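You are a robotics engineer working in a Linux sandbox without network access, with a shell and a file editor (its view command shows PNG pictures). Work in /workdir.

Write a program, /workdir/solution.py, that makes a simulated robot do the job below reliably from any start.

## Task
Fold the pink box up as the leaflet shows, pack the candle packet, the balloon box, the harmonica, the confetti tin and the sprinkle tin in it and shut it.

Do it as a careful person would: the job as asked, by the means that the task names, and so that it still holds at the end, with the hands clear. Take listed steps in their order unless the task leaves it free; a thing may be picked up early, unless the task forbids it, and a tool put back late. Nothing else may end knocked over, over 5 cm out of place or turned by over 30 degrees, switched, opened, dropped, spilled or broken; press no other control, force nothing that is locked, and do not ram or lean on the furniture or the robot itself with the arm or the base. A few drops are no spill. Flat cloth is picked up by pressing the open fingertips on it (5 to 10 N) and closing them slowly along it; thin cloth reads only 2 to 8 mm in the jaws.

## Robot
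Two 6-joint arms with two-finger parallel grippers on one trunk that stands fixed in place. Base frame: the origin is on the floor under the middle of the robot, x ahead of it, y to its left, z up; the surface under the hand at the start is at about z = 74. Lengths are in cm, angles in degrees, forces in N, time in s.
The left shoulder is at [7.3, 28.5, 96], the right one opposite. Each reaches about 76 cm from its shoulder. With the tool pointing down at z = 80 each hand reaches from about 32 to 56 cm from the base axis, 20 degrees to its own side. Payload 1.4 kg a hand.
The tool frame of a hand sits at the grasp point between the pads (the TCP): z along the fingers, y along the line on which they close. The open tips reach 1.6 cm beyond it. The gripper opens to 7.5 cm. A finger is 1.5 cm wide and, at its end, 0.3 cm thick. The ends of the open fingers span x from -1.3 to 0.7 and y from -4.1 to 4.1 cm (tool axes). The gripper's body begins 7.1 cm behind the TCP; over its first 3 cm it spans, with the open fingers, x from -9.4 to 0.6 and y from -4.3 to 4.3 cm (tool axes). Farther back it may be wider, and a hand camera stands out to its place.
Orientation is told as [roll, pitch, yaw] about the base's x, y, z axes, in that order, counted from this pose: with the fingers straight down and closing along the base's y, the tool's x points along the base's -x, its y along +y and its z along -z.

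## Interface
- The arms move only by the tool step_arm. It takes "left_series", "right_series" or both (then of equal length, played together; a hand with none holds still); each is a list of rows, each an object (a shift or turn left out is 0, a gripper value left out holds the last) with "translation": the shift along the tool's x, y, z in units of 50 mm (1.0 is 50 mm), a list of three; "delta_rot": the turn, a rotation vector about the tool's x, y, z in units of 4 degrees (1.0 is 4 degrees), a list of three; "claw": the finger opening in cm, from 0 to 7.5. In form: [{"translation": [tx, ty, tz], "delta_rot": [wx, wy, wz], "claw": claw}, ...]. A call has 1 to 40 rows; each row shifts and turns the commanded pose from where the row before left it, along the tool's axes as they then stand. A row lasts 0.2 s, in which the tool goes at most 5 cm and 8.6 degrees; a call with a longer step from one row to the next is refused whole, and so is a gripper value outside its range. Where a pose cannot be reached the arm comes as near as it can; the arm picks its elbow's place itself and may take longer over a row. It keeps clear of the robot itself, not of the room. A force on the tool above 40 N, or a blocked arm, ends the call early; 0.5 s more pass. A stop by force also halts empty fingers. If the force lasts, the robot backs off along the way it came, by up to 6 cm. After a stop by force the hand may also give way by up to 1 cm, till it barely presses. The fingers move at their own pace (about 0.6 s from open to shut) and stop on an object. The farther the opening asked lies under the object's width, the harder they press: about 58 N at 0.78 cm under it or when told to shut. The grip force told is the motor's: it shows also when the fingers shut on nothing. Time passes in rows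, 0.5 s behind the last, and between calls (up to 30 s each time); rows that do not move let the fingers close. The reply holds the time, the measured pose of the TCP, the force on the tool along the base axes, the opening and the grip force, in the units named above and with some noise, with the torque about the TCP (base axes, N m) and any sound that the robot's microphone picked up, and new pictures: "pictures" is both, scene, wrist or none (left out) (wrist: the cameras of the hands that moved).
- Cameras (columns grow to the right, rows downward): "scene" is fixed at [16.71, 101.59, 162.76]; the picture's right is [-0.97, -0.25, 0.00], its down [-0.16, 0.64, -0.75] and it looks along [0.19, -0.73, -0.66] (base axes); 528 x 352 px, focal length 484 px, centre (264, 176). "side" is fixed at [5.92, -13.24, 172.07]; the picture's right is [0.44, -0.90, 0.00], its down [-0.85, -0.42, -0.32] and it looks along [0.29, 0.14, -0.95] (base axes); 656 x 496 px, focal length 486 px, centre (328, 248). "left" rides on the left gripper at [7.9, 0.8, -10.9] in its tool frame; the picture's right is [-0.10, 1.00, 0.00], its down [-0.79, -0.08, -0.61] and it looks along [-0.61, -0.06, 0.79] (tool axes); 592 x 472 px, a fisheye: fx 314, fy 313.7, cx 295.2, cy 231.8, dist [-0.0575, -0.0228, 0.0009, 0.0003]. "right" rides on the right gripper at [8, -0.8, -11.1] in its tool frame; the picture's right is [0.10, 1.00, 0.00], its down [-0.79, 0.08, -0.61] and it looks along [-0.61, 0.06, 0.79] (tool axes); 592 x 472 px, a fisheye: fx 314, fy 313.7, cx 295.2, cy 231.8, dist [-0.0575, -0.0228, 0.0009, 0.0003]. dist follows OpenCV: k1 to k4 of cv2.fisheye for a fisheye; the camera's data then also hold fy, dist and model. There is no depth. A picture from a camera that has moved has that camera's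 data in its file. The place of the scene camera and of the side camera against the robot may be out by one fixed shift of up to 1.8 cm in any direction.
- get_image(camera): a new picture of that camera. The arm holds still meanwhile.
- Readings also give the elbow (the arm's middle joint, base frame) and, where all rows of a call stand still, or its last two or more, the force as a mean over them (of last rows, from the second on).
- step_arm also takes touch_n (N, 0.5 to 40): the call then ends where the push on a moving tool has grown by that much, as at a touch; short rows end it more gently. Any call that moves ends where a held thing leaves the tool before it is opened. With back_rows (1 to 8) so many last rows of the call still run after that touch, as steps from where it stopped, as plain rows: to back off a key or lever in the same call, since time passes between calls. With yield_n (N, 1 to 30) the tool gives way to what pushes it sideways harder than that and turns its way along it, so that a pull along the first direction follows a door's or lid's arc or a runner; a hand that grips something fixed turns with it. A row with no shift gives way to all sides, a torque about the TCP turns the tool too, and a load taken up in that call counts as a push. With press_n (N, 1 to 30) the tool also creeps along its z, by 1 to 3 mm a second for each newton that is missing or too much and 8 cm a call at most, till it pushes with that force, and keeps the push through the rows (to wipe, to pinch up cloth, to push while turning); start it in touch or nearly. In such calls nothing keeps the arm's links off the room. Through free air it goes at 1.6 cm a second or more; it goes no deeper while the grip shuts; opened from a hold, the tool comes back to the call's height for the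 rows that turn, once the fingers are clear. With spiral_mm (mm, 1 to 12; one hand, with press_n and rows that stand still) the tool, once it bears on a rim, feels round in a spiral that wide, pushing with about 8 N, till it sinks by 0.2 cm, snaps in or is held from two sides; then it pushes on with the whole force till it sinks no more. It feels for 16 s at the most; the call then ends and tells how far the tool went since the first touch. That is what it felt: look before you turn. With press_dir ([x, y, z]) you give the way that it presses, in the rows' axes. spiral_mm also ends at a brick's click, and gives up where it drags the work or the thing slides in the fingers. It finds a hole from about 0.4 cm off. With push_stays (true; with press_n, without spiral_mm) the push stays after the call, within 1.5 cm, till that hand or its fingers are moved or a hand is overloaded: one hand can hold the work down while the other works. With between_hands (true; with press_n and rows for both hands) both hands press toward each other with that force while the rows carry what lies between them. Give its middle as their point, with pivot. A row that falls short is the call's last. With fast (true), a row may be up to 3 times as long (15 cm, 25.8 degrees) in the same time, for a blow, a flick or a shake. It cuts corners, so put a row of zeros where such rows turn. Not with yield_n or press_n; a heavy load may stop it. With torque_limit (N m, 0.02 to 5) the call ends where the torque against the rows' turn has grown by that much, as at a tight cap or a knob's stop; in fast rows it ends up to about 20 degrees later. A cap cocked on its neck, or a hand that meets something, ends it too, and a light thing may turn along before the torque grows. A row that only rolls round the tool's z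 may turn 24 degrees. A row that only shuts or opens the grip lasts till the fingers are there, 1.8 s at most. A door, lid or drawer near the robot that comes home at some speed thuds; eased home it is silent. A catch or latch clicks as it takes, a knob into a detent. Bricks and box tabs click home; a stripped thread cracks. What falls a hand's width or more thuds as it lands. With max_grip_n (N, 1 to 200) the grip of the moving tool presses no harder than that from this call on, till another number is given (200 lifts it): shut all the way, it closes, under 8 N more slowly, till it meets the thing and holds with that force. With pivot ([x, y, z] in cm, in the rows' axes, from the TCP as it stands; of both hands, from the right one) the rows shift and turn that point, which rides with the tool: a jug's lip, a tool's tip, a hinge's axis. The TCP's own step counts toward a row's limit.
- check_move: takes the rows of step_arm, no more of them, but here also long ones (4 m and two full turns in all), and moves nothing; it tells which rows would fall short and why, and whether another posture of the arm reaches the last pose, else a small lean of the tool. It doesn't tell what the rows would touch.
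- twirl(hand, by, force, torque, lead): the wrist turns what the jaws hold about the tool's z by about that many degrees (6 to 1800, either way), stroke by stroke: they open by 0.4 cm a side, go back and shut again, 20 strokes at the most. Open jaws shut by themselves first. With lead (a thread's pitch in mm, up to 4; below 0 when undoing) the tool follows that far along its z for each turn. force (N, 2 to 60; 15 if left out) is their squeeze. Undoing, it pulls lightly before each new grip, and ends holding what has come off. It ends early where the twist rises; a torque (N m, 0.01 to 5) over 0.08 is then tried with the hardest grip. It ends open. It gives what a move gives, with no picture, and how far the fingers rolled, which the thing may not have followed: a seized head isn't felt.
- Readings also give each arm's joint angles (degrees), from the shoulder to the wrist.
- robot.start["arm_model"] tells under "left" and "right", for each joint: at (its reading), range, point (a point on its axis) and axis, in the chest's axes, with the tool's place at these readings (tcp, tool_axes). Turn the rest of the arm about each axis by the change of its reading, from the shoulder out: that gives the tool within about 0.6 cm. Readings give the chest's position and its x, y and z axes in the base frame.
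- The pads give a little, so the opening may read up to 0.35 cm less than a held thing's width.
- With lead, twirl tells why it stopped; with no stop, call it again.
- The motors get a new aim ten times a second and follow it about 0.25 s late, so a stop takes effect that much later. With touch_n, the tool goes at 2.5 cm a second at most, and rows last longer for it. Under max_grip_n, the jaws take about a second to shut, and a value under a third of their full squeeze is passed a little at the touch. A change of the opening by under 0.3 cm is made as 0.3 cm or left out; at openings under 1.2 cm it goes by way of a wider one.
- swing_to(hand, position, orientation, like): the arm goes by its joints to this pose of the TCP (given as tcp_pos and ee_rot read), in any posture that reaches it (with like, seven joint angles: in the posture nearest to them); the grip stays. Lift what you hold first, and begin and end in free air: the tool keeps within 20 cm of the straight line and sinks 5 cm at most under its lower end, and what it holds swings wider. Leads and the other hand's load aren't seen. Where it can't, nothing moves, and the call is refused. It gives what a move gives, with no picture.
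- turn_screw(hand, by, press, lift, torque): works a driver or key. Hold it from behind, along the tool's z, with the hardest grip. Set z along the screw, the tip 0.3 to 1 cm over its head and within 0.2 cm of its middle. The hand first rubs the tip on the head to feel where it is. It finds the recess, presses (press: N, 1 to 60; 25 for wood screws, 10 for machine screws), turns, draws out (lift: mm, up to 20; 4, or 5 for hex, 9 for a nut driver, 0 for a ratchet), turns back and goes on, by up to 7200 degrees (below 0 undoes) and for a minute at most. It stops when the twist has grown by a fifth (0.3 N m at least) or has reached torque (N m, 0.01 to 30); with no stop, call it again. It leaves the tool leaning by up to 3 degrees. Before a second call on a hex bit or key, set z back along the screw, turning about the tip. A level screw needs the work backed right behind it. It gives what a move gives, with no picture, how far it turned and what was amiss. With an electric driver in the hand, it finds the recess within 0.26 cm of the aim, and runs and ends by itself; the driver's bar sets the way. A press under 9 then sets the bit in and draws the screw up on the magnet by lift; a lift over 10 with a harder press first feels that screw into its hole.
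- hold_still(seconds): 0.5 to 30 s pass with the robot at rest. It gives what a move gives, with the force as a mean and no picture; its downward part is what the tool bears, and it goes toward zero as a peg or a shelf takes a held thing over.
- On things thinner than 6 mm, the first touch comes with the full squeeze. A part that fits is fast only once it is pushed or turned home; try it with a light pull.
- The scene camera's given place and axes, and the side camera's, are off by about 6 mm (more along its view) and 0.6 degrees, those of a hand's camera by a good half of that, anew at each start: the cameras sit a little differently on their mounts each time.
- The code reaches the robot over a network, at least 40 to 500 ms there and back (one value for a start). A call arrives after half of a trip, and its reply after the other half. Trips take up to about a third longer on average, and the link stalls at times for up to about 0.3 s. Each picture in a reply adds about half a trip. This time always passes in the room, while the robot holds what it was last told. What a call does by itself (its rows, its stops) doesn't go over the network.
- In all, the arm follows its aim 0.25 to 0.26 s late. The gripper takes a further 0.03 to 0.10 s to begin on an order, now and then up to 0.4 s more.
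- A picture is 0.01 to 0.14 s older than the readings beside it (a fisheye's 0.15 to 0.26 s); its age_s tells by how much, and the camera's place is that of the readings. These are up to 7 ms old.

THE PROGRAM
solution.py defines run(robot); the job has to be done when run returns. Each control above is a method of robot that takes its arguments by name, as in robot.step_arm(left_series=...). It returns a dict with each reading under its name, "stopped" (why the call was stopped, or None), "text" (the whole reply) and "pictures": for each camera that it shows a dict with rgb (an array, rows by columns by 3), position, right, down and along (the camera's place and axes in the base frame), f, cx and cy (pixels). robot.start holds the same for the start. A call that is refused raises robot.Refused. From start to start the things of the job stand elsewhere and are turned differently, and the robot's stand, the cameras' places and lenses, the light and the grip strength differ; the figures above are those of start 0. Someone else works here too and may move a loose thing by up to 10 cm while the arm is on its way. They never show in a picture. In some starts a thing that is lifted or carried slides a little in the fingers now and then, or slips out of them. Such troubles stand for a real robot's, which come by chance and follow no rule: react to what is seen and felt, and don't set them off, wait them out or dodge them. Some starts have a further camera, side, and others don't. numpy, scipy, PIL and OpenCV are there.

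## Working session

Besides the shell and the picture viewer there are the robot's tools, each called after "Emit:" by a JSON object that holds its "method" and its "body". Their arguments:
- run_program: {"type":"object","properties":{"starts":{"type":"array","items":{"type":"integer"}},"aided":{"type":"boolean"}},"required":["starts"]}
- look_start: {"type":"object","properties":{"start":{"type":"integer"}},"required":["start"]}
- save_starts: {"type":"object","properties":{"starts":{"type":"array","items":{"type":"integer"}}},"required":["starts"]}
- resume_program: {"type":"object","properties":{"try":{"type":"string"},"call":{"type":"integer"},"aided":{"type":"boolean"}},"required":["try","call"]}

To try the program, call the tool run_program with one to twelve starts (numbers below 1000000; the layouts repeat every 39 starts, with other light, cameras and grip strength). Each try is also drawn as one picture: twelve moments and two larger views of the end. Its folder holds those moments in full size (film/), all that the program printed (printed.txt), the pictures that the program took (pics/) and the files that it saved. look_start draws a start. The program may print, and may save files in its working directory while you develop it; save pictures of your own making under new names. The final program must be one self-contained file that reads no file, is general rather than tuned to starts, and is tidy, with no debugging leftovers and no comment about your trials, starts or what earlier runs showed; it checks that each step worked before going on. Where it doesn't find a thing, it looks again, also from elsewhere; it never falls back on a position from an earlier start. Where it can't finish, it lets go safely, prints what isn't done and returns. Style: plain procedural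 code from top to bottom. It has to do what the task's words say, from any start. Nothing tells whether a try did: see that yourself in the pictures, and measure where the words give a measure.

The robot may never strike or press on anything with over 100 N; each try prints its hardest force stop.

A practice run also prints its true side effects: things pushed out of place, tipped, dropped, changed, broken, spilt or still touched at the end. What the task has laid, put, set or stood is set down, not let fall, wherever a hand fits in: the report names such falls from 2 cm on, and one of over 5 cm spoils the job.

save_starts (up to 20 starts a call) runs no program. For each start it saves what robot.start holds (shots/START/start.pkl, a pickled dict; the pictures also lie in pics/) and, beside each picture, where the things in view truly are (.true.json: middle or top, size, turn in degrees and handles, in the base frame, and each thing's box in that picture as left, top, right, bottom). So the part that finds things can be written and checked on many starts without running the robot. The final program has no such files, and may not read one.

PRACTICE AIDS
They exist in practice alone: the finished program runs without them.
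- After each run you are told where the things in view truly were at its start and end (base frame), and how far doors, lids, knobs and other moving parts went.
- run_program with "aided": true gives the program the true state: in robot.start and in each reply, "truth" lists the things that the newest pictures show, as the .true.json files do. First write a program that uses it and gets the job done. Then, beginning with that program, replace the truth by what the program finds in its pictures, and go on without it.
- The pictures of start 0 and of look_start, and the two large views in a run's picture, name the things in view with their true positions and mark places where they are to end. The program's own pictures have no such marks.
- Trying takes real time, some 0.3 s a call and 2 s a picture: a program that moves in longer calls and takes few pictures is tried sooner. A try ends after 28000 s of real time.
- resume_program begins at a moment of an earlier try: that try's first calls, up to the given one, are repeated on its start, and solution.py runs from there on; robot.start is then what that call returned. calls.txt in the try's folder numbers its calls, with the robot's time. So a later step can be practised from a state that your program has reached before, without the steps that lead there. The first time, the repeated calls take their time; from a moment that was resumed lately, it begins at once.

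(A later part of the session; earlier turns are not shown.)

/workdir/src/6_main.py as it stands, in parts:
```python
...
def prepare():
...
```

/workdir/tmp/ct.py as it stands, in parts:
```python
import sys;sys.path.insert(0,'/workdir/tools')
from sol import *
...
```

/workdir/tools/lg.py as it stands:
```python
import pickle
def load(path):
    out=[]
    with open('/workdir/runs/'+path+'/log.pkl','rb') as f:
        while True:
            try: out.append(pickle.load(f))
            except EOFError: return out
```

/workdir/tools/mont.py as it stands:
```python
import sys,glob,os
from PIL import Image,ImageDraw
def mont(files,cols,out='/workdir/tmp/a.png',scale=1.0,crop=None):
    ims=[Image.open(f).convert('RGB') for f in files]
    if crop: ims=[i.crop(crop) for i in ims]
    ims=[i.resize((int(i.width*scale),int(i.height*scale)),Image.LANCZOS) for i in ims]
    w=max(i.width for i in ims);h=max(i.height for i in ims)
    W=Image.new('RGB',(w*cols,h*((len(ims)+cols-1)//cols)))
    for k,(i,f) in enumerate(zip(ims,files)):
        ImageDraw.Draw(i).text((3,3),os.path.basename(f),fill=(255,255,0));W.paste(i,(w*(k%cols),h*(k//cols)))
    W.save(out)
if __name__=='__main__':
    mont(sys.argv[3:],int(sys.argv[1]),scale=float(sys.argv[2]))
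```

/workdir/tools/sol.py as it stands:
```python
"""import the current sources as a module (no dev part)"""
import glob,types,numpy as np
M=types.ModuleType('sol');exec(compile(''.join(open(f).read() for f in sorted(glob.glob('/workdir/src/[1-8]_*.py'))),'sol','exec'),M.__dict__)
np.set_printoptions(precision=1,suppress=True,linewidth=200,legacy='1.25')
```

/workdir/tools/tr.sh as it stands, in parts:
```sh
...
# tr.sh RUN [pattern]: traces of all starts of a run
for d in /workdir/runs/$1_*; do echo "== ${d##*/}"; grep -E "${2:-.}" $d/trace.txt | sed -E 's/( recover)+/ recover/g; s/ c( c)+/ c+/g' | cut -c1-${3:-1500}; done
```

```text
truly, at the start (base frame, cm): pink box middle [39.1, 12.3, 74.1], turned -16.0 degrees; candle packet middle [27.5, -11.7, 74.8], turned 117.0 degrees; pink box inside top [39.1, 12.4, 74.3], turned -16.0 degrees; balloon box middle [37.3, -28.3, 74.9], turned -47.0 degrees; harmonica middle [35.4, -16.1, 74.8], turned -105.0 degrees; confetti tin middle [50.6, -19.9, 74.8], turned 65.0 degrees; sprinkle tin middle [29.3, -25.9, 74.9], turned -146.0 degrees; pink box left front ear middle [25.5, 7.0, 74.1], turned to 0.0 degrees (shut 90.0, open 0.0); pink box inner wall middle [35.5, -0.4, 74.1], turned to 0.0 degrees (shut 90.0, open 0.0); pink box wall top middle [36.1, 1.8, 74.1], turned to -0.0 degrees (shut 90.0, open 0.0); pink box front wall middle [36.7, 4.0, 74.1], turned to -0.0 degrees (shut 90.0, open 0.0); pink box left side middle [27.9, 15.4, 74.1], turned to 0.0 degrees (shut 90.0, open 0.0); pink box right front ear middle [47.9, 0.7, 74.1], turned to 0.0 degrees (shut 90.0, open 0.0); pink box left back ear middle [30.2, 23.6, 74.1], turned to 0.0 degrees (shut 90.0, open 0.0); pink box back wall middle [41.4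, 20.6, 74.1], turned to -0.0 degrees (shut 90.0, open 0.0); pink box right side middle [50.2, 9.2, 74.1], turned to 0.0 degrees (shut 90.0, open 0.0)
truly, at the end (base frame, cm): pink box middle [37.1, 15.6, 74.2], turned 8.0 degrees; candle packet middle [27.5, -11.7, 74.8], turned 117.0 degrees; pink box inside top [37.1, 15.8, 74.3], turned 8.0 degrees; balloon box middle [37.3, -28.3, 74.9], turned -47.0 degrees; harmonica middle [35.4, -16.1, 74.8], turned -105.0 degrees; confetti tin middle [50.6, -19.9, 74.8], turned 65.0 degrees; sprinkle tin middle [29.3, -25.9, 74.9], turned -146.0 degrees; pink box left lid wing middle [24.2, 30.9, 74.4], turned to 11.3 degrees (shut 90.0, open 0.0); pink box left back ear middle [25.7, 22.6, 76.0], turned to 0.0 degrees (shut 90.0, open 0.0); pink box lid middle [34.7, 32.1, 74.1], turned to 0.1 degrees (shut 90.0, open 0.0); pink box lid flap middle [33.7, 38.9, 75.5], turned to 63.2 degrees (shut 90.0, open 0.0); pink box back wall middle [35.9, 24.1, 74.2], turned to -0.1 degrees (shut 90.0, open 0.0); pink box left side middle [26.9, 14.1, 76.0], turned to 70.4 degrees (shut 90.0, open 0.0); pink box right lid wing middle [45.2, 33.9, 74.2], turned to 0.2 degrees (shut 90.0, open 0.0); pink box right back ear middle [46.2, 25.5, 76.0], turned to 0.0 degrees (shut 90.0, open 0.0); pink box left front ear middle [30.1, 7.5, 76.8], turned to 72.9 degrees (shut 90.0, open 0.0)
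truly, parts that move: pink box left front ear turns from 90 (shut) to 0 (open) degrees: 0 at the start, 0 to 119.4 on the way, 72.9 at the end; pink box inner wall turns from 90 (shut) to 0 (open) degrees: 0 at the start, -1.3 to 122.4 on the way, 104.8 at the end; pink box wall top turns from 90 (shut) to 0 (open) degrees: -0 at the start, -0 to 98.6 on the way, 70.9 at the end; pink box front wall turns from 90 (shut) to 0 (open) degrees: -0 at the start, -0 to 91.4 on the way, 89.3 at the end; pink box left side turns from 90 (shut) to 0 (open) degrees: 0 at the start, 0 to 90.3 on the way, 70.4 at the end; pink box right front ear turns from 90 (shut) to 0 (open) degrees: 0 at the start, 0 to 113 on the way, 89.5 at the end; pink box left back ear turns from 90 (shut) to 0 (open) degrees: 0 at the start, 0 to 0 on the way, 0 at the end; pink box back wall turns from 90 (shut) to 0 (open) degrees: -0 at the start, -0.2 to 0.3 on the way, -0.1 at the end
FAILED in crease_lid 412 folding the wingL

start 27: the program ran to its end; ended at 46 s after 22 calls; force stops 0; side effects: none; picture: runs/118_start27/film.png
truly, at the start (base frame, cm): pink box middle [52.2, 7.9, 74.1], turned -31.0 degrees; candle packet middle [40.2, -17.9, 74.8], turned -82.0 degrees; pink box inside top [52.3, 8.1, 74.3], turned -31.0 degrees; balloon box middle [54.1, -18.9, 74.9], turned -130.0 degrees; harmonica middle [35.4, -6.2, 74.8], turned -176.0 degrees; confetti tin middle [35.1, -25.1, 74.8], turned -19.0 degrees; sprinkle tin middle [42.3, -30.7, 74.9], turned 160.0 degrees; pink box left front ear middle [37.8, 6.3, 74.1], turned to 0.0 degrees (shut 90.0, open 0.0); pink box left side middle [42.2, 13.8, 74.1], turned to 0.0 degrees (shut 90.0, open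 0.0); pink box front wall middle [47.8, 0.5, 74.1], turned to -0.0 degrees (shut 90.0, open 0.0); pink box wall top middle [46.7, -1.5, 74.1], turned to -0.0 degrees (shut 90.0, open 0.0); pink box inner wall middle [45.5, -3.4, 74.1], turned to 0.0 degrees (shut 90.0, open 0.0); pink box left back ear middle [46.6, 21.2, 74.1], turned to 0.0 degrees (shut 90.0, open 0.0); pink box back wall middle [56.6, 15.3, 74.1], turned to -0.0 degrees (shut 90.0, open 0.0); pink box left lid wing middle [51.8, 28.0, 74.1], turned to 0.0 degrees (shut 90.0, open 0.0); pink box right front ear middle [57.7, -5.5, 74.1], turned to 0.0 degrees (shut 90.0, open 0.0)
truly, at the end (base frame, cm): pink box middle [52.2, 7.9, 74.1], turned -31.0 degrees; candle packet middle [40.2, -17.9, 74.8], turned -82.0 degrees; pink box inside top [52.3, 8.1, 74.3], turned -31.0 degrees; balloon box middle [54.1, -18.9, 74.9], turned -130.0 degrees; harmonica middle [35.4, -6.2, 74.8], turned -176.0 degrees; confetti tin middle [35.1, -25.1, 74.8], turned -19.0 degrees; sprinkle tin middle [42.3, -30.7, 74.9], turned 160.0 degrees; pink box left lid wing middle [51.8, 28.0, 74.1], turned to 0.0 degrees (shut 90.0, open 0.0); pink box left back ear middle [46.6, 21.2, 74.1], turned to 0.0 degrees (shut 90.0, open 0.0); pink box left side middle [42.2, 13.8, 74.1], turned to 0.0 degrees (shut 90.0, open 0.0); pink box lid middle [60.8, 22.3, 74.1], turned to -0.0 degrees (shut 90.0, open 0.0); pink box lid flap middle [64.7, 28.9, 74.1], turned to 0.0 degrees (shut 90.0, open 0.0); pink box back wall middle [56.6, 15.3, 74.1], turned to -0.0 degrees (shut 90.0, open 0.0); pink box left front ear middle [37.8, 6.3, 74.1], turned to 0.0 degrees (shut 90.0, open 0.0); pink box inner wall middle [45.5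, -3.4, 74.1], turned to 0.0 degrees (shut 90.0, open 0.0); pink box wall top middle [46.7, -1.5, 74.1], turned to -0.0 degrees (shut 90.0, open 0.0)
truly, parts that move: pink box left front ear turns from 90 (shut) to 0 (open) degrees: 0 at the start, 0 to 0 on the way, 0 at the end; pink box left side turns from 90 (shut) to 0 (open) degrees: 0 at the start, 0 to 0 on the way, 0 at the end; pink box front wall turns from 90 (shut) to 0 (open) degrees: -0 at the start, -0 to -0 on the way, -0 at the end; pink box wall top turns from 90 (shut) to 0 (open) degrees: -0 at the start, -0 to -0 on the way, -0 at the end; pink box inner wall turns from 90 (shut) to 0 (open) degrees: 0 at the start, 0 to 0 on the way, 0 at the end; pink box left back ear turns from 90 (shut) to 0 (open) degrees: 0 at the start, 0 to 0 on the way, 0 at the end; pink box back wall turns from 90 (shut) to 0 (open) degrees: -0 at the start, -0 to -0 on the way, -0 at the end; pink box left lid wing turns from 90 (shut) to 0 (open) degrees: 0 at the start, 0 to 0 on the way, 0 at the end
FAILED in prepare 20 the left hand has not seen enough of the blank

start 1: the program ran to its end; ended at 1010 s after 393 calls; force stops 0; side effects: none; picture: runs/118_start1/film.png
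truly, at the start (base frame, cm): pink box middle [54.2, 20.1, 74.1], turned 21.0 degrees; candle packet middle [36.5, 9.7, 74.8], turned 161.0 degrees; pink box inside top [54.2, 20.3, 74.3], turned 21.0 degrees; balloon box middle [47.4, -10.9, 74.9], turned 4.0 degrees; harmonica middle [48.6, -23.4, 74.8], turned 78.0 degrees; confetti tin middle [34.4, -20.0, 74.8], turned -144.0 degrees; sprinkle tin middle [44.6, -0.2, 74.9], turned 165.0 degrees; pink box left side middle [43.4, 16.0, 74.1], turned to 0.0 degrees (shut 90.0, open 0.0); pink box left back ear middle [40.4, 24.0, 74.1], turned to 0.0 degrees (shut 90.0, open 0.0); pink box left front ear middle [46.5, 7.8, 74.1], turned to 0.0 degrees (shut 90.0, open 0.0); pink box left lid wing middle [38.3, 32.2, 74.1], turned to 0.0 degrees (shut 90.0, open 0.0); pink box back wall middle [51.2, 28.2, 74.1], turned to -0.0 degrees (shut 90.0, open 0.0); pink box front wall middle [57.3, 12.0, 74.1], turned to -0.0 degrees (shut 90.0, open 0.0); pink box lid middle [48.3, 35.7, 74.1], turned to -0.0 degrees (shut 90.0, open 0.0); pink box wall top middle [58.1, 9.9, 74.1], turned to -0.0 degrees (shut 90.0, open 0.0); pink box inner wall middle [58.9, 7.8, 74.1], turned to 0.0 degrees (shut 90.0, open 0.0)
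truly, at the end (base frame, cm): pink box middle [42.7, 12.6, 74.2], turned -10.0 degrees; candle packet middle [44.4, -32.1, 74.8], turned 87.0 degrees; pink box inside top [42.7, 12.8, 74.3], turned -10.0 degrees; balloon box middle [47.4, -10.9, 74.9], turned 4.0 degrees; harmonica middle [48.6, -23.4, 74.8], turned 78.0 degrees; confetti tin middle [34.4, -20.0, 74.8], turned -144.0 degrees; sprinkle tin middle [34.2, -30.3, 74.9], turned 167.0 degrees; pink box left lid wing middle [35.7, 31.0, 75.4], turned to 58.2 degrees (shut 90.0, open 0.0); pink box left back ear middle [34.6, 22.7, 76.1], turned to 0.0 degrees (shut 90.0, open 0.0); pink box lid middle [45.5, 29.1, 74.1], turned to 0.0 degrees (shut 90.0, open 0.0); pink box lid flap middle [46.7, 35.9, 75.5], turned to 60.6 degrees (shut 90.0, open 0.0); pink box back wall middle [44.1, 21.1, 74.2], turned to -0.0 degrees (shut 90.0, open 0.0); pink box left side middle [33.1, 14.2, 76.1], turned to 89.0 degrees (shut 90.0, open 0.0); pink box right back ear middle [53.7, 19.4, 76.1], turned to 0.1 degrees (shut 90.0, open 0.0); pink box right lid wing middle [56.0, 27.6, 74.2], turned to 0.5 degrees (shut 90.0, open 0.0); pink box left front ear middle [34.5, 7.6, 76.1], turned to 89.5 degrees (shut 90.0, open 0.0)
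truly, parts that move: pink box left side turns from 90 (shut) to 0 (open) degrees: 0 at the start, 0 to 89.3 on the way, 89 at the end; pink box left back ear turns from 90 (shut) to 0 (open) degrees: 0 at the start, 0 to 0 on the way, 0 at the end; pink box left front ear turns from 90 (shut) to 0 (open) degrees: 0 at the start, 0 to 119.7 on the way, 89.5 at the end; pink box left lid wing turns from 90 (shut) to 0 (open) degrees: 0 at the start, 0 to 58.2 on the way, 58.2 at the end; pink box back wall turns from 90 (shut) to 0 (open) degrees: -0 at the start, -0.1 to 0.3 on the way, -0 at the end; pink box front wall turns from 90 (shut) to 0 (open) degrees: -0 at the start, -1 to 90.7 on the way, 89.2 at the end; pink box lid turns from 90 (shut) to 0 (open) degrees: -0 at the start, -0 to 0.1 on the way, 0 at the end; pink box wall top turns from 90 (shut) to 0 (open) degrees: -0 at the start, -0 to 90.2 on the way, 90.2 at the end
FAILED in crease_lid 390 folding the wingL

start 8: the program ran to its end; ended at 1253 s after 467 calls; force stops 1, the hardest at 40 N; side effects: none; picture: runs/118_start8/film.png
truly, at the start (base frame, cm): pink box middle [50.4, 13.6, 74.1], turned 1.0 degrees; candle packet middle [49.9, -11.0, 74.8], turned -163.0 degrees; pink box inside top [50.4, 13.7, 74.3], turned 1.0 degrees; balloon box middle [40.7, -10.0, 74.9], turned -135.0 degrees; harmonica middle [58.7, -7.3, 74.8], turned 22.0 degrees; confetti tin middle [61.1, -14.7, 74.8], turned -39.0 degrees; sprinkle tin middle [68.5, 3.5, 74.9], turned -104.0 degrees; pink box left side middle [38.8, 13.3, 74.1], turned to 0.0 degrees (shut 90.0, open 0.0); pink box left front ear middle [39.0, 4.6, 74.1], turned to 0.0 degrees (shut 90.0, open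 0.0); pink box left back ear middle [38.6, 21.9, 74.1], turned to 0.0 degrees (shut 90.0, open 0.0); pink box front wall middle [50.6, 4.9, 74.1], turned to -0.0 degrees (shut 90.0, open 0.0); pink box wall top middle [50.6, 2.7, 74.1], turned to -0.0 degrees (shut 90.0, open 0.0); pink box left lid wing middle [39.4, 30.3, 74.1], turned to 0.0 degrees (shut 90.0, open 0.0); pink box inner wall middle [50.7, 0.4, 74.1], turned to 0.0 degrees (shut 90.0, open 0.0); pink box back wall middle [50.2, 22.2, 74.1], turned to -0.0 degrees (shut 90.0, open 0.0); pink box lid middle [50.0, 30.3, 74.1], turned to -0.0 degrees (shut 90.0, open 0.0)
truly, at the end (base frame, cm): pink box middle [41.2, 13.3, 74.2], turned 4.0 degrees; candle packet middle [49.9, -11.0, 74.8], turned -163.0 degrees; pink box inside top [41.2, 13.4, 74.3], turned 4.0 degrees; balloon box middle [51.2, -24.4, 74.9], turned -83.0 degrees; harmonica middle [43.3, -30.3, 74.8], turned 1.0 degrees; confetti tin middle [61.1, -14.7, 74.8], turned -39.0 degrees; sprinkle tin middle [43.0, -19.5, 74.9], turned -128.0 degrees; pink box right front ear middle [48.9, 7.5, 76.1], turned to 89.5 degrees (shut 90.0, open 0.0); pink box right side middle [50.8, 14.0, 76.1], turned to 88.9 degrees (shut 90.0, open 0.0); pink box wall top middle [41.7, 6.9, 78.1], turned to 90.3 degrees (shut 90.0, open 0.0); pink box inner wall middle [41.6, 7.3, 76.1], turned to 88.6 degrees (shut 90.0, open 0.0); pink box front wall middle [41.7, 6.6, 76.1], turned to 89.2 degrees (shut 90.0, open 0.0); pink box right back ear middle [50.2, 22.5, 76.1], turned to 0.0 degrees (shut 90.0, open 0.0); pink box lid flap middle [39.4, 37.0, 75.4], turned to 53.8 degrees (shut 90.0, open 0.0); pink box left lid wing middle [30.7, 29.5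, 75.6], turned to 90.4 degrees (shut 90.0, open 0.0); pink box lid middle [39.9, 30.0, 74.1], turned to 0.0 degrees (shut 90.0, open 0.0)
truly, parts that move: pink box left side turns from 90 (shut) to 0 (open) degrees: 0 at the start, 0 to 95.7 on the way, 89.5 at the end; pink box left front ear turns from 90 (shut) to 0 (open) degrees: 0 at the start, 0 to 115.2 on the way, 89.5 at the end; pink box left back ear turns from 90 (shut) to 0 (open) degrees: 0 at the start, 0 to 0 on the way, 0 at the end; pink box front wall turns from 90 (shut) to 0 (open) degrees: -0 at the start, -0.1 to 90.5 on the way, 89.2 at the end; pink box wall top turns from 90 (shut) to 0 (open) degrees: -0 at the start, -0 to 90.8 on the way, 90.3 at the end; pink box left lid wing turns from 90 (shut) to 0 (open) degrees: 0 at the start, 0 to 90.9 on the way, 90.4 at the end; pink box inner wall turns from 90 (shut) to 0 (open) degrees: 0 at the start, -1.3 to 108.8 on the way, 88.6 at the end; pink box back wall turns from 90 (shut) to 0 (open) degrees: -0 at the start, -0.2 to 1.2 on the way, -0 at the end
FAILED in raise_back 464 the right hand cannot reach its aim

start 33: the program ran to its end; ended at 1241 s after 476 calls; force stops 0; side effects: bd box on the floor; picture: runs/118_start33/film.png
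truly, at the start (base frame, cm): pink box middle [46.0, 4.4, 74.1], turned -6.0 degrees; candle packet middle [47.9, -18.8, 74.8], turned 176.0 degrees; pink box inside top [46.0, 4.6, 74.3], turned -6.0 degrees; balloon box middle [60.4, -28.7, 74.9], turned 13.0 degrees; harmonica middle [61.9, -12.5, 74.8], turned 174.0 degrees; confetti tin middle [63.1, -5.4, 74.8], turned -173.0 degrees; sprinkle tin middle [72.1, -8.4, 74.9], turned 31.0 degrees; pink box left side middle [34.4, 5.6, 74.1], turned to 0.0 degrees (shut 90.0, open 0.0); pink box inner wall middle [44.6, -8.7, 74.1], turned to 0.0 degrees (shut 90.0, open 0.0); pink box left front ear middle [33.5, -3.0, 74.1], turned to 0.0 degrees (shut 90.0, open 0.0); pink box left back ear middle [35.4, 14.1, 74.1], turned to 0.0 degrees (shut 90.0, open 0.0); pink box wall top middle [44.8, -6.5, 74.1], turned to -0.0 degrees (shut 90.0, open 0.0); pink box front wall middle [45.0, -4.2, 74.1], turned to -0.0 degrees (shut 90.0, open 0.0); pink box left lid wing middle [37.2, 22.4, 74.1], turned to 0.0 degrees (shut 90.0, open 0.0); pink box back wall middle [46.9, 13.0, 74.1], turned to -0.0 degrees (shut 90.0, open 0.0); pink box right front ear middle [56.6, -5.5, 74.1], turned to 0.0 degrees (shut 90.0, open 0.0)
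truly, at the end (base frame, cm): pink box middle [36.8, 22.0, 0.2], turned -12.0 degrees; candle packet middle [47.9, -18.8, 74.8], turned 176.0 degrees; pink box inside top [36.9, 22.1, 0.3], turned -12.0 degrees; balloon box middle [60.4, -28.7, 74.9], turned 13.0 degrees; harmonica middle [61.9, -12.5, 74.8], turned 174.0 degrees; confetti tin middle [44.6, -37.3, 74.8], turned 175.0 degrees; sprinkle tin middle [44.5, -27.3, 74.9], turned 4.0 degrees
truly, parts that move: pink box left side turns from 90 (shut) to 0 (open) degrees: 0 at the start, 0 to 96.3 on the way, 88.9 at the end; pink box inner wall turns from 90 (shut) to 0 (open) degrees: 0 at the start, -1.3 to 108.3 on the way, 88.4 at the end; pink box left front ear turns from 90 (shut) to 0 (open) degrees: 0 at the start, 0 to 119.4 on the way, 89.5 at the end; pink box left back ear turns from 90 (shut) to 0 (open) degrees: 0 at the start, 0 to 0 on the way, 0 at the end; pink box wall top turns from 90 (shut) to 0 (open) degrees: -0 at the start, -0 to 93 on the way, 90.5 at the end; pink box front wall turns from 90 (shut) to 0 (open) degrees: -0 at the start, -0.3 to 91.8 on the way, 89.2 at the end; pink box left lid wing turns from 90 (shut) to 0 (open) degrees: 0 at the start, 0 to 0 on the way, 0 at the end; pink box back wall turns from 90 (shut) to 0 (open) degrees: -0 at the start, -0.3 to 1.5 on the way, -0 at the end
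FAILED in crease_lid 474 folding the wingL

start 2: the program ran to its end; ended at 675 s after 290 calls; force stops 0; side effects: none; picture: runs/118_start2/film.png
truly, at the start (base frame, cm): pink box middle [53.9, 19.8, 74.1], turned 22.0 degrees; candle packet middle [61.6, -1.3, 74.8], turned -105.0 degrees; pink box inside top [53.9, 20.0, 74.3], turned 22.0 degrees; balloon box middle [71.4, -15.9, 74.9], turned 56.0 degrees; harmonica middle [52.9, -17.8, 74.8], turned -174.0 degrees; confetti tin middle [42.0, -14.9, 74.8], turned 93.0 degrees; sprinkle tin middle [49.6, -7.0, 74.9], turned -89.0 degrees; pink box left back ear middle [40.0, 23.3, 74.1], turned to 0.0 degrees (shut 90.0, open 0.0); pink box left side middle [43.2, 15.4, 74.1], turned to 0.0 degrees (shut 90.0, open 0.0); pink box left lid wing middle [37.6, 31.5, 74.1], turned to 0.0 degrees (shut 90.0, open 0.0); pink box left front ear middle [46.6, 7.3, 74.1], turned to 0.0 degrees (shut 90.0, open 0.0); pink box back wall middle [50.7, 27.8, 74.1], turned to -0.0 degrees (shut 90.0, open 0.0); pink box lid middle [47.6, 35.3, 74.1], turned to -0.0 degrees (shut 90.0, open 0.0); pink box front wall middle [57.2, 11.9, 74.1], turned to -0.0 degrees (shut 90.0, open 0.0); pink box wall top middle [58.1, 9.7, 74.1], turned to -0.0 degrees (shut 90.0, open 0.0); pink box lid flap middle [44.7, 42.4, 74.1], turned to 0.0 degrees (shut 90.0, open 0.0)
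truly, at the end (base frame, cm): pink box middle [40.9, 16.1, 74.2], turned 2.0 degrees; candle packet middle [45.4, -23.5, 74.8], turned -79.0 degrees; pink box inside top [40.8, 16.2, 74.3], turned 2.0 degrees; balloon box middle [71.4, -15.9, 74.9], turned 56.0 degrees; harmonica middle [52.9, -17.8, 74.8], turned -174.0 degrees; confetti tin middle [42.0, -14.9, 74.8], turned 93.0 degrees; sprinkle tin middle [45.6, -33.7, 74.9], turned -95.0 degrees; pink box wall top middle [41.1, 9.7, 78.1], turned to 80.9 degrees (shut 90.0, open 0.0); pink box right front ear middle [48.4, 10.0, 76.2], turned to 89.5 degrees (shut 90.0, open 0.0); pink box inner wall middle [41.1, 10.1, 76.2], turned to 97.9 degrees (shut 90.0, open 0.0); pink box front wall middle [41.1, 9.4, 76.1], turned to 89.3 degrees (shut 90.0, open 0.0); pink box right side middle [50.6, 16.5, 76.1], turned to 88.3 degrees (shut 90.0, open 0.0); pink box left front ear middle [33.8, 9.4, 76.2], turned to 89.5 degrees (shut 90.0, open 0.0); pink box right back ear middle [50.2, 25.0, 76.1], turned to 0.4 degrees (shut 90.0, open 0.0); pink box left side middle [31.2, 15.7, 76.1], turned to 88.3 degrees (shut 90.0, open 0.0); pink box back wall middle [40.5, 24.7, 74.2], turned to -0.0 degrees (shut 90.0, open 0.0)
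truly, parts that move: pink box left back ear turns from 90 (shut) to 0 (open) degrees: 0 at the start, 0 to 0 on the way, 0 at the end; pink box left side turns from 90 (shut) to 0 (open) degrees: 0 at the start, 0 to 95.3 on the way, 88.3 at the end; pink box left lid wing turns from 90 (shut) to 0 (open) degrees: 0 at the start, 0 to 0 on the way, 0 at the end; pink box left front ear turns from 90 (shut) to 0 (open) degrees: 0 at the start, 0 to 119.1 on the way, 89.5 at the end; pink box back wall turns from 90 (shut) to 0 (open) degrees: -0 at the start, -0.1 to 0.2 on the way, -0 at the end; pink box lid turns from 90 (shut) to 0 (open) degrees: -0 at the start, -0 to 0.1 on the way, -0 at the end; pink box front wall turns from 90 (shut) to 0 (open) degrees: -0 at the start, -0 to 90.1 on the way, 89.3 at the end; pink box wall top turns from 90 (shut) to 0 (open) degrees: -0 at the start, -0 to 94.3 on the way, 80.9 at the end
FAILED in close_front 288 locking the front wall
```

```bash
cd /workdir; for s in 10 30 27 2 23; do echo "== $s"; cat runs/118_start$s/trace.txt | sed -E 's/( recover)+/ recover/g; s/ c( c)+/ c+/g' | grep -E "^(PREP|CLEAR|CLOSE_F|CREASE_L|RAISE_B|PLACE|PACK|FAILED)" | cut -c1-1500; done
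```

```text
== 10
PREPARE 0: c+ scan_table 
CLEAR_WAY 45: move_thing(balloon box) (bal0.7) (can1.0 bal1.2) move_thing(confetti tin) (con0.8) (con1.2 bal1.3) move_thing(harmonica) (har0.5 spr0.4) () move_thing(sprinkle tin) (spr0.1) (har3.3 con1.8 spr1.4) move_thing(candle packet) (can0.5) (can0.9 bal1.4 spr1.3) 
CLOSE_FRONT 206: carry(sideL) [211 sL=55 @41,14/2] c+ anchor [233 fr=0 @41,14/1] raise_front [236 @41,14/0] swing(right) <STOP 241 stopped in row 5 (right hand): the arm was blocked (hand on something > >106 stand_near_side [252 @41,15/2] stand_far_side [259 sL=77] [266 sR=80 @41,15/1] roll_hood swing(left) >222 >222 squeeze_front <STOP 284 stopped in row 5 (right hand): the held thing left the tool; the comma> catch_tabs [290 @41,15/3] <click, click> press_home [304 top=72(82)] 
CREASE_LID 308: [312 flap=1 @40,15/3] prise(flap) [320 flap=1] prise(flap) [328 flap=2] prise(flap) [335 flap=2] prise(flap) [342 flap=2] prise(flap) [349 flap=2] prise(flap) [358 flap=2 @41,15/3] prise(flap) [365 flap=2 @40,16/3] prise(flap) [372 flap=1] prise(flap) [379 flap=1] prise(flap) [387 flap=1 @40,16/4] prise(flap) [395 flap=2 @41,16/4] prise(flap) [404 flap=3] prise(flap) [412 flap=11 @40,16/4] stroke(flap) >50 [415 flap=16 @41,16/4] 
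FAILED folding the flap ['crease_lid', 'bend', 'insist'] recover 
== 30
PREPARE 0: c+ scan_table 
CLEAR_WAY 41: move_thing(confetti tin) (con0.6) { clearing the table: the confetti tin is not between the fingers } recover move_thing(confetti tin) (con0.5) (can0.9 con0.9 bal0.6) (con1.1) move_thing(balloon box) (con0.8 bal0.5) (can1.3 bal1.0) move_thing(sprinkle tin) { clearing the table: there is no way to take the sprinkle tin } recover move_thing(sprinkle tin) { clearing the table: there is no way to take the sprinkle tin } recover move_thing(sprinkle tin) { clearing the table: there is no way to take the sprinkle tin } recover move_thing(sprinkle tin) { clearing the table: there is no way to take the sprinkle tin } recover move_thing(sprinkle tin) { clearing the table: there is no way to take the sprinkle tin } recover move_thing(sprinkle tin) { clearing the table: there is no way to take the sprinkle tin } recover 
FAILED clearing the table ['clear_way', 'insist'] recover 
== 27
PREPARE 0: c 
FAILED the left hand has not seen enough of the blank ['prepare', 'survey'] recover 
== 2
PREPARE 0: c+ scan_table 
CLEAR_WAY 45: move_thing(candle packet) (can0.6) (can1.4 con1.2) move_thing(sprinkle tin) (spr0.6 har0.9) (can1.4 spr1.2 har2.5) 
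CLOSE_FRONT 178: carry(sideL) [183 sL=55 @41,15/1] c+ anchor [205 fr=0] raise_front swing(right) >98 stand_near_side [225 @41,15/2] stand_far_side [232 sL=77 @41,15/1] [239 sR=77] roll_hood swing(left) >220 >220 squeeze_front <STOP 258 stopped in row 5 (right hand): the held thing left the tool; the comma> <STOP 259 stopped in row 2 (right hand): the held thing left the tool; the comma> <STOP 262 stopped in row 9 (right hand): the held thing left the tool; the comma> catch_tabs [270 @41,15/3 again] <click, click> { locking the front wall: row 8 (row 8: the arm would meet the other arm; short by 0.4 cm an } recover press_home { locking the front wall: the left hand cannot reach its aim } recover press_home { locking the front wall: the left hand cannot reach its aim } recover 
FAILED locking the front wall ['close_front', 'insist'] recover 
== 23
PREPARE 0: c+ scan_table 
CLEAR_WAY 43: 
CLOSE_FRONT 156: carry(sideL) [161 sL=57 @40,14/1] c+ anchor [183 fr=0] raise_front swing(right) <STOP 190 stopped in row 5 (right hand): the arm was blocked (hand on something > >100 stand_near_side stand_far_side [208 sL=77] [215 sR=76] roll_hood swing(left) >219 >219 squeeze_front <STOP 232 stopped in row 5 (right hand): the held thing left the tool; the comma> catch_tabs [240 @39,14/1 again] <click, click> press_home 
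CREASE_LID 259: [261 @39,15/1] [263 flap=1] prise(flap) [270 flap=11] stroke(flap) >50 [273 flap=16] stroke(flap) >58 [276 flap=24] stroke(flap) >105 [279 flap=49 @39,14/1] stroke(flap) >106 [282 flap=64 @39,14/2] [286 wL=-1] prise(wingL) [294 wL=9 @39,14/1] stroke(wingL) >46 [297 wL=13] stroke(wingL) >55 [300 wL=20 @39,14/2] stroke(wingL) >111 [303 wL=38 @39,14/-1] stroke(wingL) >160 [306 wL=91] [308 @39,14/-2 q193/116] [310 wR=2] prise(wingR) [317 wR=10 @39,14/-1] stroke(wingR) >49 [320 wR=15] stroke(wingR) >57 [323 wR=20 @39,14/0] stroke(wingR) >110 [326 wR=36 @37,13/5] stroke(wingR) >160 [330 wR=92 @36,13/6] 
RAISE_BACK 331: carry(sideL) [336 sL=91 @39,14/0] hold_side [339 q225/145] tuck_ear(R) [354 beR=93] tuck_ear(L) [362 beL=91] lift_lid [364 q187/124] [372 back=11 @39,14/1 again] stand_lid push_lid [374 e0.6] [377 back=42] free_side 
PLACE_BOX 378: carry(sideL) [384 sL=90 @39,3/10] 
PACK_ALL 385: move_thing(candle packet) (can1.8) { packing the candle packet: there is no way to take the candle packet } recover move_thing(candle packet) { packing the candle packet: there is no way to take the candle packet } recover move_thing(candle packet) { packing the candle packet: there is no way to take the candle packet } recover move_thing(candle packet) { packing the candle packet: there is no way to take the candle packet } recover move_thing(candle packet) { packing the candle packet: there is no way to take the candle packet } recover 
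FAILED packing the candle packet ['pack_all', 'pack', 'insist'] recover 
```

```bash
cd /workdir && f(){ cat runs/118_start$1/trace.txt | sed -E 's/( recover)+/ recover/g; s/ c( c)+/ c+/g; s/<STOP ([0-9]+) stopped in row [0-9]+ \((.)[a-z]+ hand\): the (.{12})[^>]*>/<\1 \2 \3>/g' | grep -E "^($2)" | cut -c1-${3:-1600}; }; echo 0; f 0 "CLOSE_F|CREASE_L"; echo 1; f 1 "CREASE_L"; echo 33; f 33 "CREASE_L"; echo 8; f 8 "CREASE_L|RAISE_B"; for s in 13 15 31; do echo $s; f $s "RAISE_B|PACK|SHUT"; done
```

```text
0
CLOSE_FRONT 159: carry(sideL) [164 sL=62 @40,14/1] c+ anchor [184 fr=0] raise_front swing(right) >79 stand_near_side [208 @40,14/2] stand_far_side [213 sL=85 @40,14/1] [217 sR=77] roll_hood swing(left) >212 >212 squeeze_front catch_tabs [250 top=72(59) in=106(121) @40,14/2 again] press_home [271 top=90(71) in=89(105)] 
CREASE_LID 271: [275 flap=2 @40,15/2] prise(flap) [284 flap=10] stroke(flap) >48 [287 flap=13 sL=89(71) sR=88(69) @39,14/2] stroke(flap) >55 [290 flap=22 sL=89(71) sR=88(69)] stroke(flap) >105 [293 flap=52 sL=89(71) sR=88(69) @40,14/2] stroke(flap) >107 [296 flap=66 sL=89(71) sR=88(69)] [298 sL=89(71) feL=90(73)] [300 sL=89(71) feL=90(73) wL=-1 q97/62] prise(wingL) [308 sL=89(71) feL=90(73) wL=9 @39,14/2] stroke(wingL) { folding the wingL: row 10 (row 10: the arm would meet the robot's body; short by 0.7 cm an } recover [314 sL=89(70) feL=90(73) @39,14/3] [316 sL=89(70) feL=90(73) wL=10 q96/59] stroke(wingL) { folding the wingL: row 9 (row 9: the arm would meet the robot's body; short by 0.8 cm and  } recover [322 sL=89(70) feL=90(73) @39,14/5] [324 sL=89(70) feL=90(73) wL=10 @38,14/5 q93/70] stroke(wingL) { folding the wingL: row 9 (row 9: the arm would meet the robot's body; short by 0.6 cm and  } recover [330 sL=89(70) feL=90(73)] [332 sL=89(70) feL=90(73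) wL=11 q97/60] stroke(wingL) { folding the wingL: row 8 (row 8: the arm would meet the robot's body; short by 0.4 cm and  } recover [338 sL=89(70) feL=90(73)] [340 sL=89(70) feL=90(73) wL=11 q91/66] stroke(wingL) { folding the wingL: row 9 (row 9: the arm would meet the robot's body; short by 0.6 cm and  } recover [346 sL=89(70) feL=90(73)] [348 sL=89(70) feL=90(73) wL=10 q90/67] stroke(wingL) { folding the wingL: row 8 (row 8: the arm would meet the robot's body; short by 0.3 cm and  } recover [354 sL=89(70) feL=90(73)] [356 sL=89(70) feL=90(73) wL=10 q92/72] stroke(wingL) { folding the wingL: row 8 (row 8: the arm wou
1
CREASE_LID 296: [300 flap=1] prise(flap) [308 flap=2] prise(flap) [314 flap=2] prise(flap) [320 flap=9 @41,15/3] stroke(flap) >47 [323 flap=16] stroke(flap) >58 [326 flap=21] stroke(flap) >104 [329 flap=51 @41,14/3] stroke(flap) >107 [332 flap=62] [336 wL=-1 q95/48] prise(wingL) [343 wL=5(8)] stroke(wingL) >38 [346 wL=8] stroke(wingL) >45 [349 wL=8] stroke(wingL) >44 [352 wL=12] stroke(wingL) >53 [355 wL=19] stroke(wingL) >106 [358 wL=23 @42,14/0] stroke(wingL) >123 [361 wL=28 @43,14/-3] stroke(wingL) >161 [365 wL=11 @45,13/-5] carry(sideL) [370 sL=89 @40,14/-0] [374 wL=11] stroke(wingL) >50 [377 wL=20] stroke(wingL) >110 [380 wL=23 @41,14/-4] stroke(wingL) >124 [383 wL=30 @42,13/-7] stroke(wingL) >161 [387 wL=50 @43,13/-9] stroke(wingL) >160 [390 wL=59] 
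33
CREASE_LID 315: [317 @41,15/1] [319 flap=1] prise(flap) [326 flap=1 @41,15/2] prise(flap) [333 flap=3] prise(flap) [339 flap=10] stroke(flap) >48 [342 flap=15] stroke(flap) >57 [345 flap=18] stroke(flap) >60 [348 flap=23] stroke(flap) >104 [351 flap=44 @41,14/2] stroke(flap) >107 [354 flap=60] [358 wL=-0] prise(wingL) <thud> [LOST 0 48 ] { folding the wingL: the box does not look as it should } recover [LOST 0 96 ] { folding the wingL: the box does not look as it should } recover [LOST 0 93 ] { folding the wingL: the box does not look as it should } recover [LOST 0 103 ] { folding the wingL: the box does not look as it should } recover [LOST 0 93 ] { folding the wingL: the box does not look as it should } recover [LOST 0 100 ] { folding the wingL: the box does not look as it should } recover [LOST 0 108 ] { folding the wingL: the box does not look as it should } recover [LOST 0 97 ] { folding the wingL: the box does not look as it should } recover [LOST 0 101 ] { folding the wingL: the box does not look as it should } recover [LOST 0 97 ] { folding the wingL: the box does not look as it should } recover [LOST 0 110 ] { folding the wingL: the box does not look as it should } recover [LOST 0 98 ] { folding the wingL: the box does not look as it should } recover [LOST 0 105 ] { folding the wingL: the box does not look as it should } recover [LOST 0 99 ] { folding the wingL: the box does not look as it should } recover 
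8
CREASE_LID 329: carry(sideL) [334 sL=91 @43,14/0] [338 flap=1] prise(flap) [346 flap=1] prise(flap) [352 flap=3 @43,15/0] prise(flap) [358 flap=10] stroke(flap) >48 [361 flap=15] stroke(flap) >57 [364 flap=21] stroke(flap) >105 [367 flap=47 @43,14/0] stroke(flap) >107 [370 flap=55] [374 wL=-1] prise(wingL) [383 wL=9] stroke(wingL) >46 [386 wL=15] stroke(wingL) >57 [389 wL=23 @43,14/1] stroke(wingL) >124 [392 wL=49 @43,14/-1] stroke(wingL) >161 [395 wL=70] stroke(wingL) >161 [398 wL=92 @43,14/-2] [400 q177/128] [402 wR=1] prise(wingR) [408 wR=4 @43,14/-1] stroke(wingR) >37 [411 wR=10] stroke(wingR) >49 [414 wR=17 @43,14/-0] stroke(wingR) >59 [417 wR=18 @42,14/0] stroke(wingR) >104 [420 wR=24 @40,13/5] stroke(wingR) >123 [423 wR=26 @38,13/10] carry(sideL) [425 @38,12/10] [428 sL=90 @43,14/-0] [430 q165/102] [432 wR=24] stroke(wingR) >122 [435 wR=27 @40,14/3] stroke(wingR) >121 [438 wR=27 @38,13/8] carry(sideL) [443 sL=91 @43,14/-0] [445 q160/109] [447 wR=26] stroke(wingR) >120 [450 wR=46 @42,14/3] stroke(wingR) >161 [453 wR=64 @41,14/4] stroke(wingR) >160 [456 wR=94 @42,14/5] 
RAISE_BACK 457: hold_side 
13
RAISE_BACK 383: carry(sideL) [385 @38,12/7] [388 sL=88 @40,14/1] hold_side [391 @41,14/1 e0.7 q200/118] tuck_ear(R) [397 @40,14/1 q188/97] [404 beR=92 @41,14/1] tuck_ear(L) [410 beL=4(91)] tuck_ear(L) [412 beL=4(91)] [416 beL=98] lift_lid [418 @40,14/1] [424 back=11 @40,14/2] stand_lid push_lid [426 flap=54(45)] [429 back=43] free_side 
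PACK_ALL 437: move_thing(candle packet) (can0.6 har0.6 bal0.7) (can0.2 spr0.4) move_thing(balloon box) (con1.0 bal0.8) (can0.3 con0.3 bal0.1) move_thing(harmonica) (spr2.0 har0.9 con1.2) (can0.5 har0.4 con0.3 bal0.2) move_thing(confetti tin) (spr1.2 con0.6) (can0.2 har0.1 con0.2 bal0.2) move_thing(sprinkle tin) (spr0.7) (spr1.1 har0.1) 
SHUT 489: shut_lid hold_side [491 @40,3/10] push_lid free_side hook_front [501 @40,3/11] [528 back=78 lid=100(50) flap=84(59) @41,2/9 q232/179] 
15
RAISE_BACK 409: carry(sideL) [414 sL=90 @40,14/0] hold_side [417 q214/165] tuck_ear(R) [425 @40,14/-0] [432 beR=91 @40,14/0] tuck_ear(L) [434 @40,14/-0] [440 beL=-2(91) @40,14/0] tuck_ear(L) [443 beL=-2(91) q151/90] [449 beL=96] lift_lid [460 back=12 @40,14/1 q212/123 again] stand_lid push_lid [465 back=46(41) e0.6] free_side 
PACK_ALL 473: move_thing(candle packet) (can0.7) () move_thing(balloon box) (har0.7 bal0.5) (bal0.1) move_thing(harmonica) (har0.8 spr0.6) (har0.2 bal0.4) move_thing(confetti tin) (har1.0 spr0.5 con0.4) (har0.1 con0.3 bal0.5 can0.2) move_thing(sprinkle tin) (spr0.7) (har0.1 spr0.7) 
SHUT 529: shut_lid hold_side [531 @40,3/10] push_lid free_side hook_front [575 back=80 lid=152(96) flap=54(83) @41,4/9] 
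31
RAISE_BACK 368: carry(sideL) [373 sL=89 @40,14/0] hold_side [376 q249/135] tuck_ear(R) [381 q173/89] [388 beR=93] tuck_ear(L) [390 @40,14/-0] [396 beL=94] lift_lid [398 @40,14/0 q192/123] [405 back=11 @40,14/1] stand_lid push_lid [407 flap=56(46)] [410 back=43] free_side 
PACK_ALL 418: move_thing(candle packet) (bal0.3 can0.3) () move_thing(balloon box) (con0.9 bal0.6) (con0.3 bal0.0 spr0.2) move_thing(harmonica) (har0.6 con1.0 spr0.8) (har0.2 con0.3 bal0.2 spr0.1) move_thing(confetti tin) (con0.4 spr0.4) (har0.3 con0.5 bal0.3 can0.2) move_thing(sprinkle tin) (har0.9 spr0.3) (har0.0 bal1.0 spr1.0) 
SHUT 471: shut_lid hold_side [473 @40,3/10] push_lid free_side hook_front [483 q165/116] [513 back=84 lid=94 @40,2/9] 
```

```bash
cd /workdir && export OMP_NUM_THREADS=1 OPENBLAS_NUM_THREADS=1 && python tools/w.py 118_start33 355 368 wL,flap,lid,back left; echo; python tools/w.py 118_start10 310 330 flap,lid,back left; echo;  python tools/w.py 118_start10 400 413 flap,lid,back left; echo; python tools/w.py 118_start23 262 271 flap,lid,back left;  python tools/w.py 118_start23 285 295 wL,lid,back left
```

```text
355 wL=0 flap=59 lid=0 back=-0 @41.4,13.9/2 l-10.6,17.5,7.5 F-1,1,0 w7.5  
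357 wL=0 flap=59 lid=0 back=-0 @41.4,13.9/2 l-10.6,17.3,2.6 F0,0,0 w7.5  
359 wL=0 flap=59 lid=0 back=-0 @41.4,13.9/2 l-10.6,17.4,1.0 F-1,0,-1 w5.0  
360 @27.8,24.8/3 t75 l-3.3,7.0,-1.9 F0,1,-1 w5.0  thud
361 @36.8,22.0/-12 l-13.4,7.0,-1.9 F1,1,0 w0.0  
362 @36.8,22.0/-12 l-8.3,7.4,2.7 F0,0,0 w7.5  
363 @36.8,22.0/-12 l-8.3,7.4,2.7 F-1,-1,2 w7.5  
365 @36.8,22.0/-12 l-8.5,7.3,7.7 F0,0,0 w7.5  
367 @36.8,22.0/-12 l-8.5,7.3,12.6 F0,0,0 w7.5  

311 flap=0 lid=-0 back=0 @41.4,14.8/3 l-0.3,24.7,2.7 F0,0,-1 w7.5  
313 flap=0 lid=-0 back=0 @41.4,14.8/3 l-0.4,24.6,1.1 F0,0,0 w5.1  
314 flap=0 lid=-0 back=0 @41.4,14.8/3 l-0.6,24.4,0.8 F2,1,-1 w5.1  
315 flap=0 lid=-0 back=0 @41.4,14.8/3 l-0.3,24.2,1.0 F-2,0,0 w5.1  
316 flap=0 lid=0 back=-0 @41.4,14.8/3 l-0.4,24.5,-0.4 F0,0,-23 w5.1  
317 flap=0 lid=-0 back=-0 @41.4,14.9/3 l-0.4,24.0,-0.4 F-2,-1,-22 w4.1  
318 flap=0 lid=0 back=-0 @41.4,14.8/3 l-0.4,24.6,2.8 F0,0,0 w7.5  
319 flap=0 lid=0 back=-0 @41.4,14.8/3 l-0.4,24.6,2.8 F2,0,0 w7.5  
321 flap=0 lid=0 back=-0 @41.4,14.8/3 l-0.2,24.6,1.2 F2,0,-1 w5.1  
322 flap=0 lid=0 back=-0 @41.4,14.8/3 l-0.6,24.4,0.7 F1,0,0 w5.1  
323 flap=0 lid=0 back=-0 @41.4,14.8/3 l-0.4,24.5,0.9 F0,0,0 w5.1  
324 flap=0 lid=-0 back=-0 @41.4,14.8/3 l-0.5,24.9,-0.4 F-2,1,-25 w5.1  
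325 flap=0 lid=-0 back=-0 @41.4,14.8/3 l-0.5,24.1,-0.4 F-2,0,-22 w3.9  
326 flap=0 lid=0 back=-0 @41.4,14.8/3 l-0.5,24.6,2.7 F1,-1,-1 w7.5  
327 flap=0 lid=0 back=-0 @41.4,14.8/3 l-0.5,24.6,2.7 F1,1,-1 w7.5  
329 flap=0 lid=0 back=-0 @41.4,14.8/3 l-0.5,24.6,0.9 F1,0,-1 w5.1  
330 flap=0 lid=0 back=-0 @41.4,14.8/3 l-0.4,24.4,0.8 F1,0,0 w5.1  

400 flap=0 lid=-0 back=-0 @41.4,16.0/3 l-0.6,24.3,-0.3 F1,0,-24 w5.1  
401 flap=1 lid=-0 back=-0 @41.4,16.0/3 l-0.6,23.9,-0.3 F0,0,-23 w4.2  
402 flap=2 lid=0 back=-0 @41.5,16.0/3 l-0.7,24.7,2.6 F1,2,-1 w7.5  
403 flap=2 lid=0 back=-0 @41.5,16.0/3 l-0.7,24.7,2.6 F0,1,0 w7.5  
405 flap=2 lid=0 back=-0 @41.5,16.0/3 l-0.8,24.7,1.0 F1,0,-1 w5.1  
406 flap=2 lid=0 back=-0 @41.5,16.0/3 l-0.5,24.5,0.9 F1,0,-1 w5.1  
407 flap=2 lid=0 back=-0 @41.5,16.0/3 l-0.8,24.5,0.9 F0,1,0 w5.1  
408 flap=2 lid=-0 back=-0 @41.5,16.0/3 l-1.0,24.8,-0.5 F-1,2,-23 w5.1  
409 flap=2 lid=-0 back=-0 @41.5,16.1/3 l-0.9,24.0,-0.4 F-1,0,-23 w4.0  
410 flap=11 lid=0 back=-0 @41.5,16.0/3 l-0.8,24.7,2.6 F2,0,0 w7.5  
411 flap=11 lid=0 back=-0 @41.5,16.0/3 l-0.8,24.8,2.6 F2,0,0 w7.5  
413 flap=11 lid=-0 back=-0 @41.5,16.0/3 l-0.9,23.5,-0.4 F-2,1,-24 w7.1  

262 flap=0 lid=0 back=-0 @39.3,15.0/3 l-0.2,25.1,2.7 F0,0,0 w7.5  
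264 flap=0 lid=0 back=-0 @39.3,15.0/3 l-0.4,24.6,1.0 F2,0,0 w5.1  
265 flap=0 lid=0 back=-0 @39.3,15.0/3 l-0.1,24.8,0.8 F1,0,0 w5.1  
266 flap=0 lid=0 back=-0 @39.3,15.0/3 l-0.3,25.0,-0.1 F-1,1,-27 w5.1  
267 flap=0 lid=-0 back=-0 @39.3,15.1/3 l-0.3,24.3,-0.1 F-1,-1,-24 w4.1  
268 flap=11 lid=0 back=-0 @39.3,15.1/3 l-0.3,24.7,2.7 F2,1,0 w7.5  
269 flap=11 lid=0 back=-0 @39.3,15.1/3 l-0.3,24.7,2.6 F1,1,-1 w7.5  
271 flap=11 lid=-0 back=-0 @39.3,15.1/3 l-0.4,23.5,-0.1 F0,0,-26 w7.1  
285 wL=0 lid=0 back=-0 @39.3,14.7/4 l-10.5,17.7,2.4 F1,0,0 w7.5  
287 wL=0 lid=0 back=-0 @39.3,14.7/4 l-10.3,17.8,0.9 F-1,1,0 w5.0  
288 wL=0 lid=0 back=-0 @39.3,14.7/4 l-10.5,17.7,0.8 F0,1,0 w5.0  
289 wL=0 lid=0 back=-0 @39.3,14.7/4 l-10.2,17.8,0.9 F0,1,1 w5.0  
290 wL=0 lid=0 back=-0 @39.3,14.7/4 l-10.9,18.0,-0.2 F-3,0,-24 w5.0  
291 wL=0 lid=0 back=-0 @39.3,14.7/4 l-10.4,17.9,-0.1 F1,-2,-22 w3.9  
292 wL=11 lid=0 back=-0 @39.3,14.7/4 l-10.5,17.8,2.5 F-1,1,0 w7.5  
293 wL=11 lid=0 back=-0 @39.3,14.7/4 l-10.5,17.8,2.5 F-2,0,1 w7.5  
295 wL=11 lid=0 back=-0 @39.3,14.7/4 l-10.1,17.8,-0.3 F1,-1,-24 w7.0  
```

```bash
cd /workdir && export OMP_NUM_THREADS=1 OPENBLAS_NUM_THREADS=1 && ls runs/118_start33/film | tr '\n' ' '; cat > tmp/room.py <<'E'
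import sys,pickle,cv2;sys.path.insert(0,'/workdir/tools')
from sol import *
ims=[]
for s in sys.argv[2:]:
    a,w,n=pickle.load(open(f'runs/{sys.argv[1]}_start{s}/prepare.ck','rb'))
    im=np.dstack([w['table']*255,np.clip(w['room']*15,0,255),w['room']*0]).astype(np.uint8)
    im[int(w['lane']-10),:]=(0,0,255);im[0::10,::2]=200
    im=cv2.resize(im[::-1,::-1],None,fx=3,fy=3,interpolation=0);cv2.putText(im,f"{s} lane {w['lane']}",(5,15),0,.5,(255,255,255));ims.append(im)
while len(ims)%4: ims.append(ims[0]*0)
cv2.imwrite('tmp/a.png',np.vstack([np.hstack(ims[i:i+4]) for i in range(0,len(ims),4)]))
E
python tmp/room.py 118 33 8 1 2 31 10 13 15 23 30 0; cp tmp/a.png tmp/b.png; python tools/mont.py 2 1 runs/118_start33/pics/000_scene.png runs/118_start33/pics/358_left.png
```

```text
00_0s.png 01_44s.png 02_83s.png 03_130s.png 04_193s.png 05_285s.png 06_402s.png 07_562s.png 08_783s.png 09_916s.png 10_1075s.png 11_1241s.png 
```

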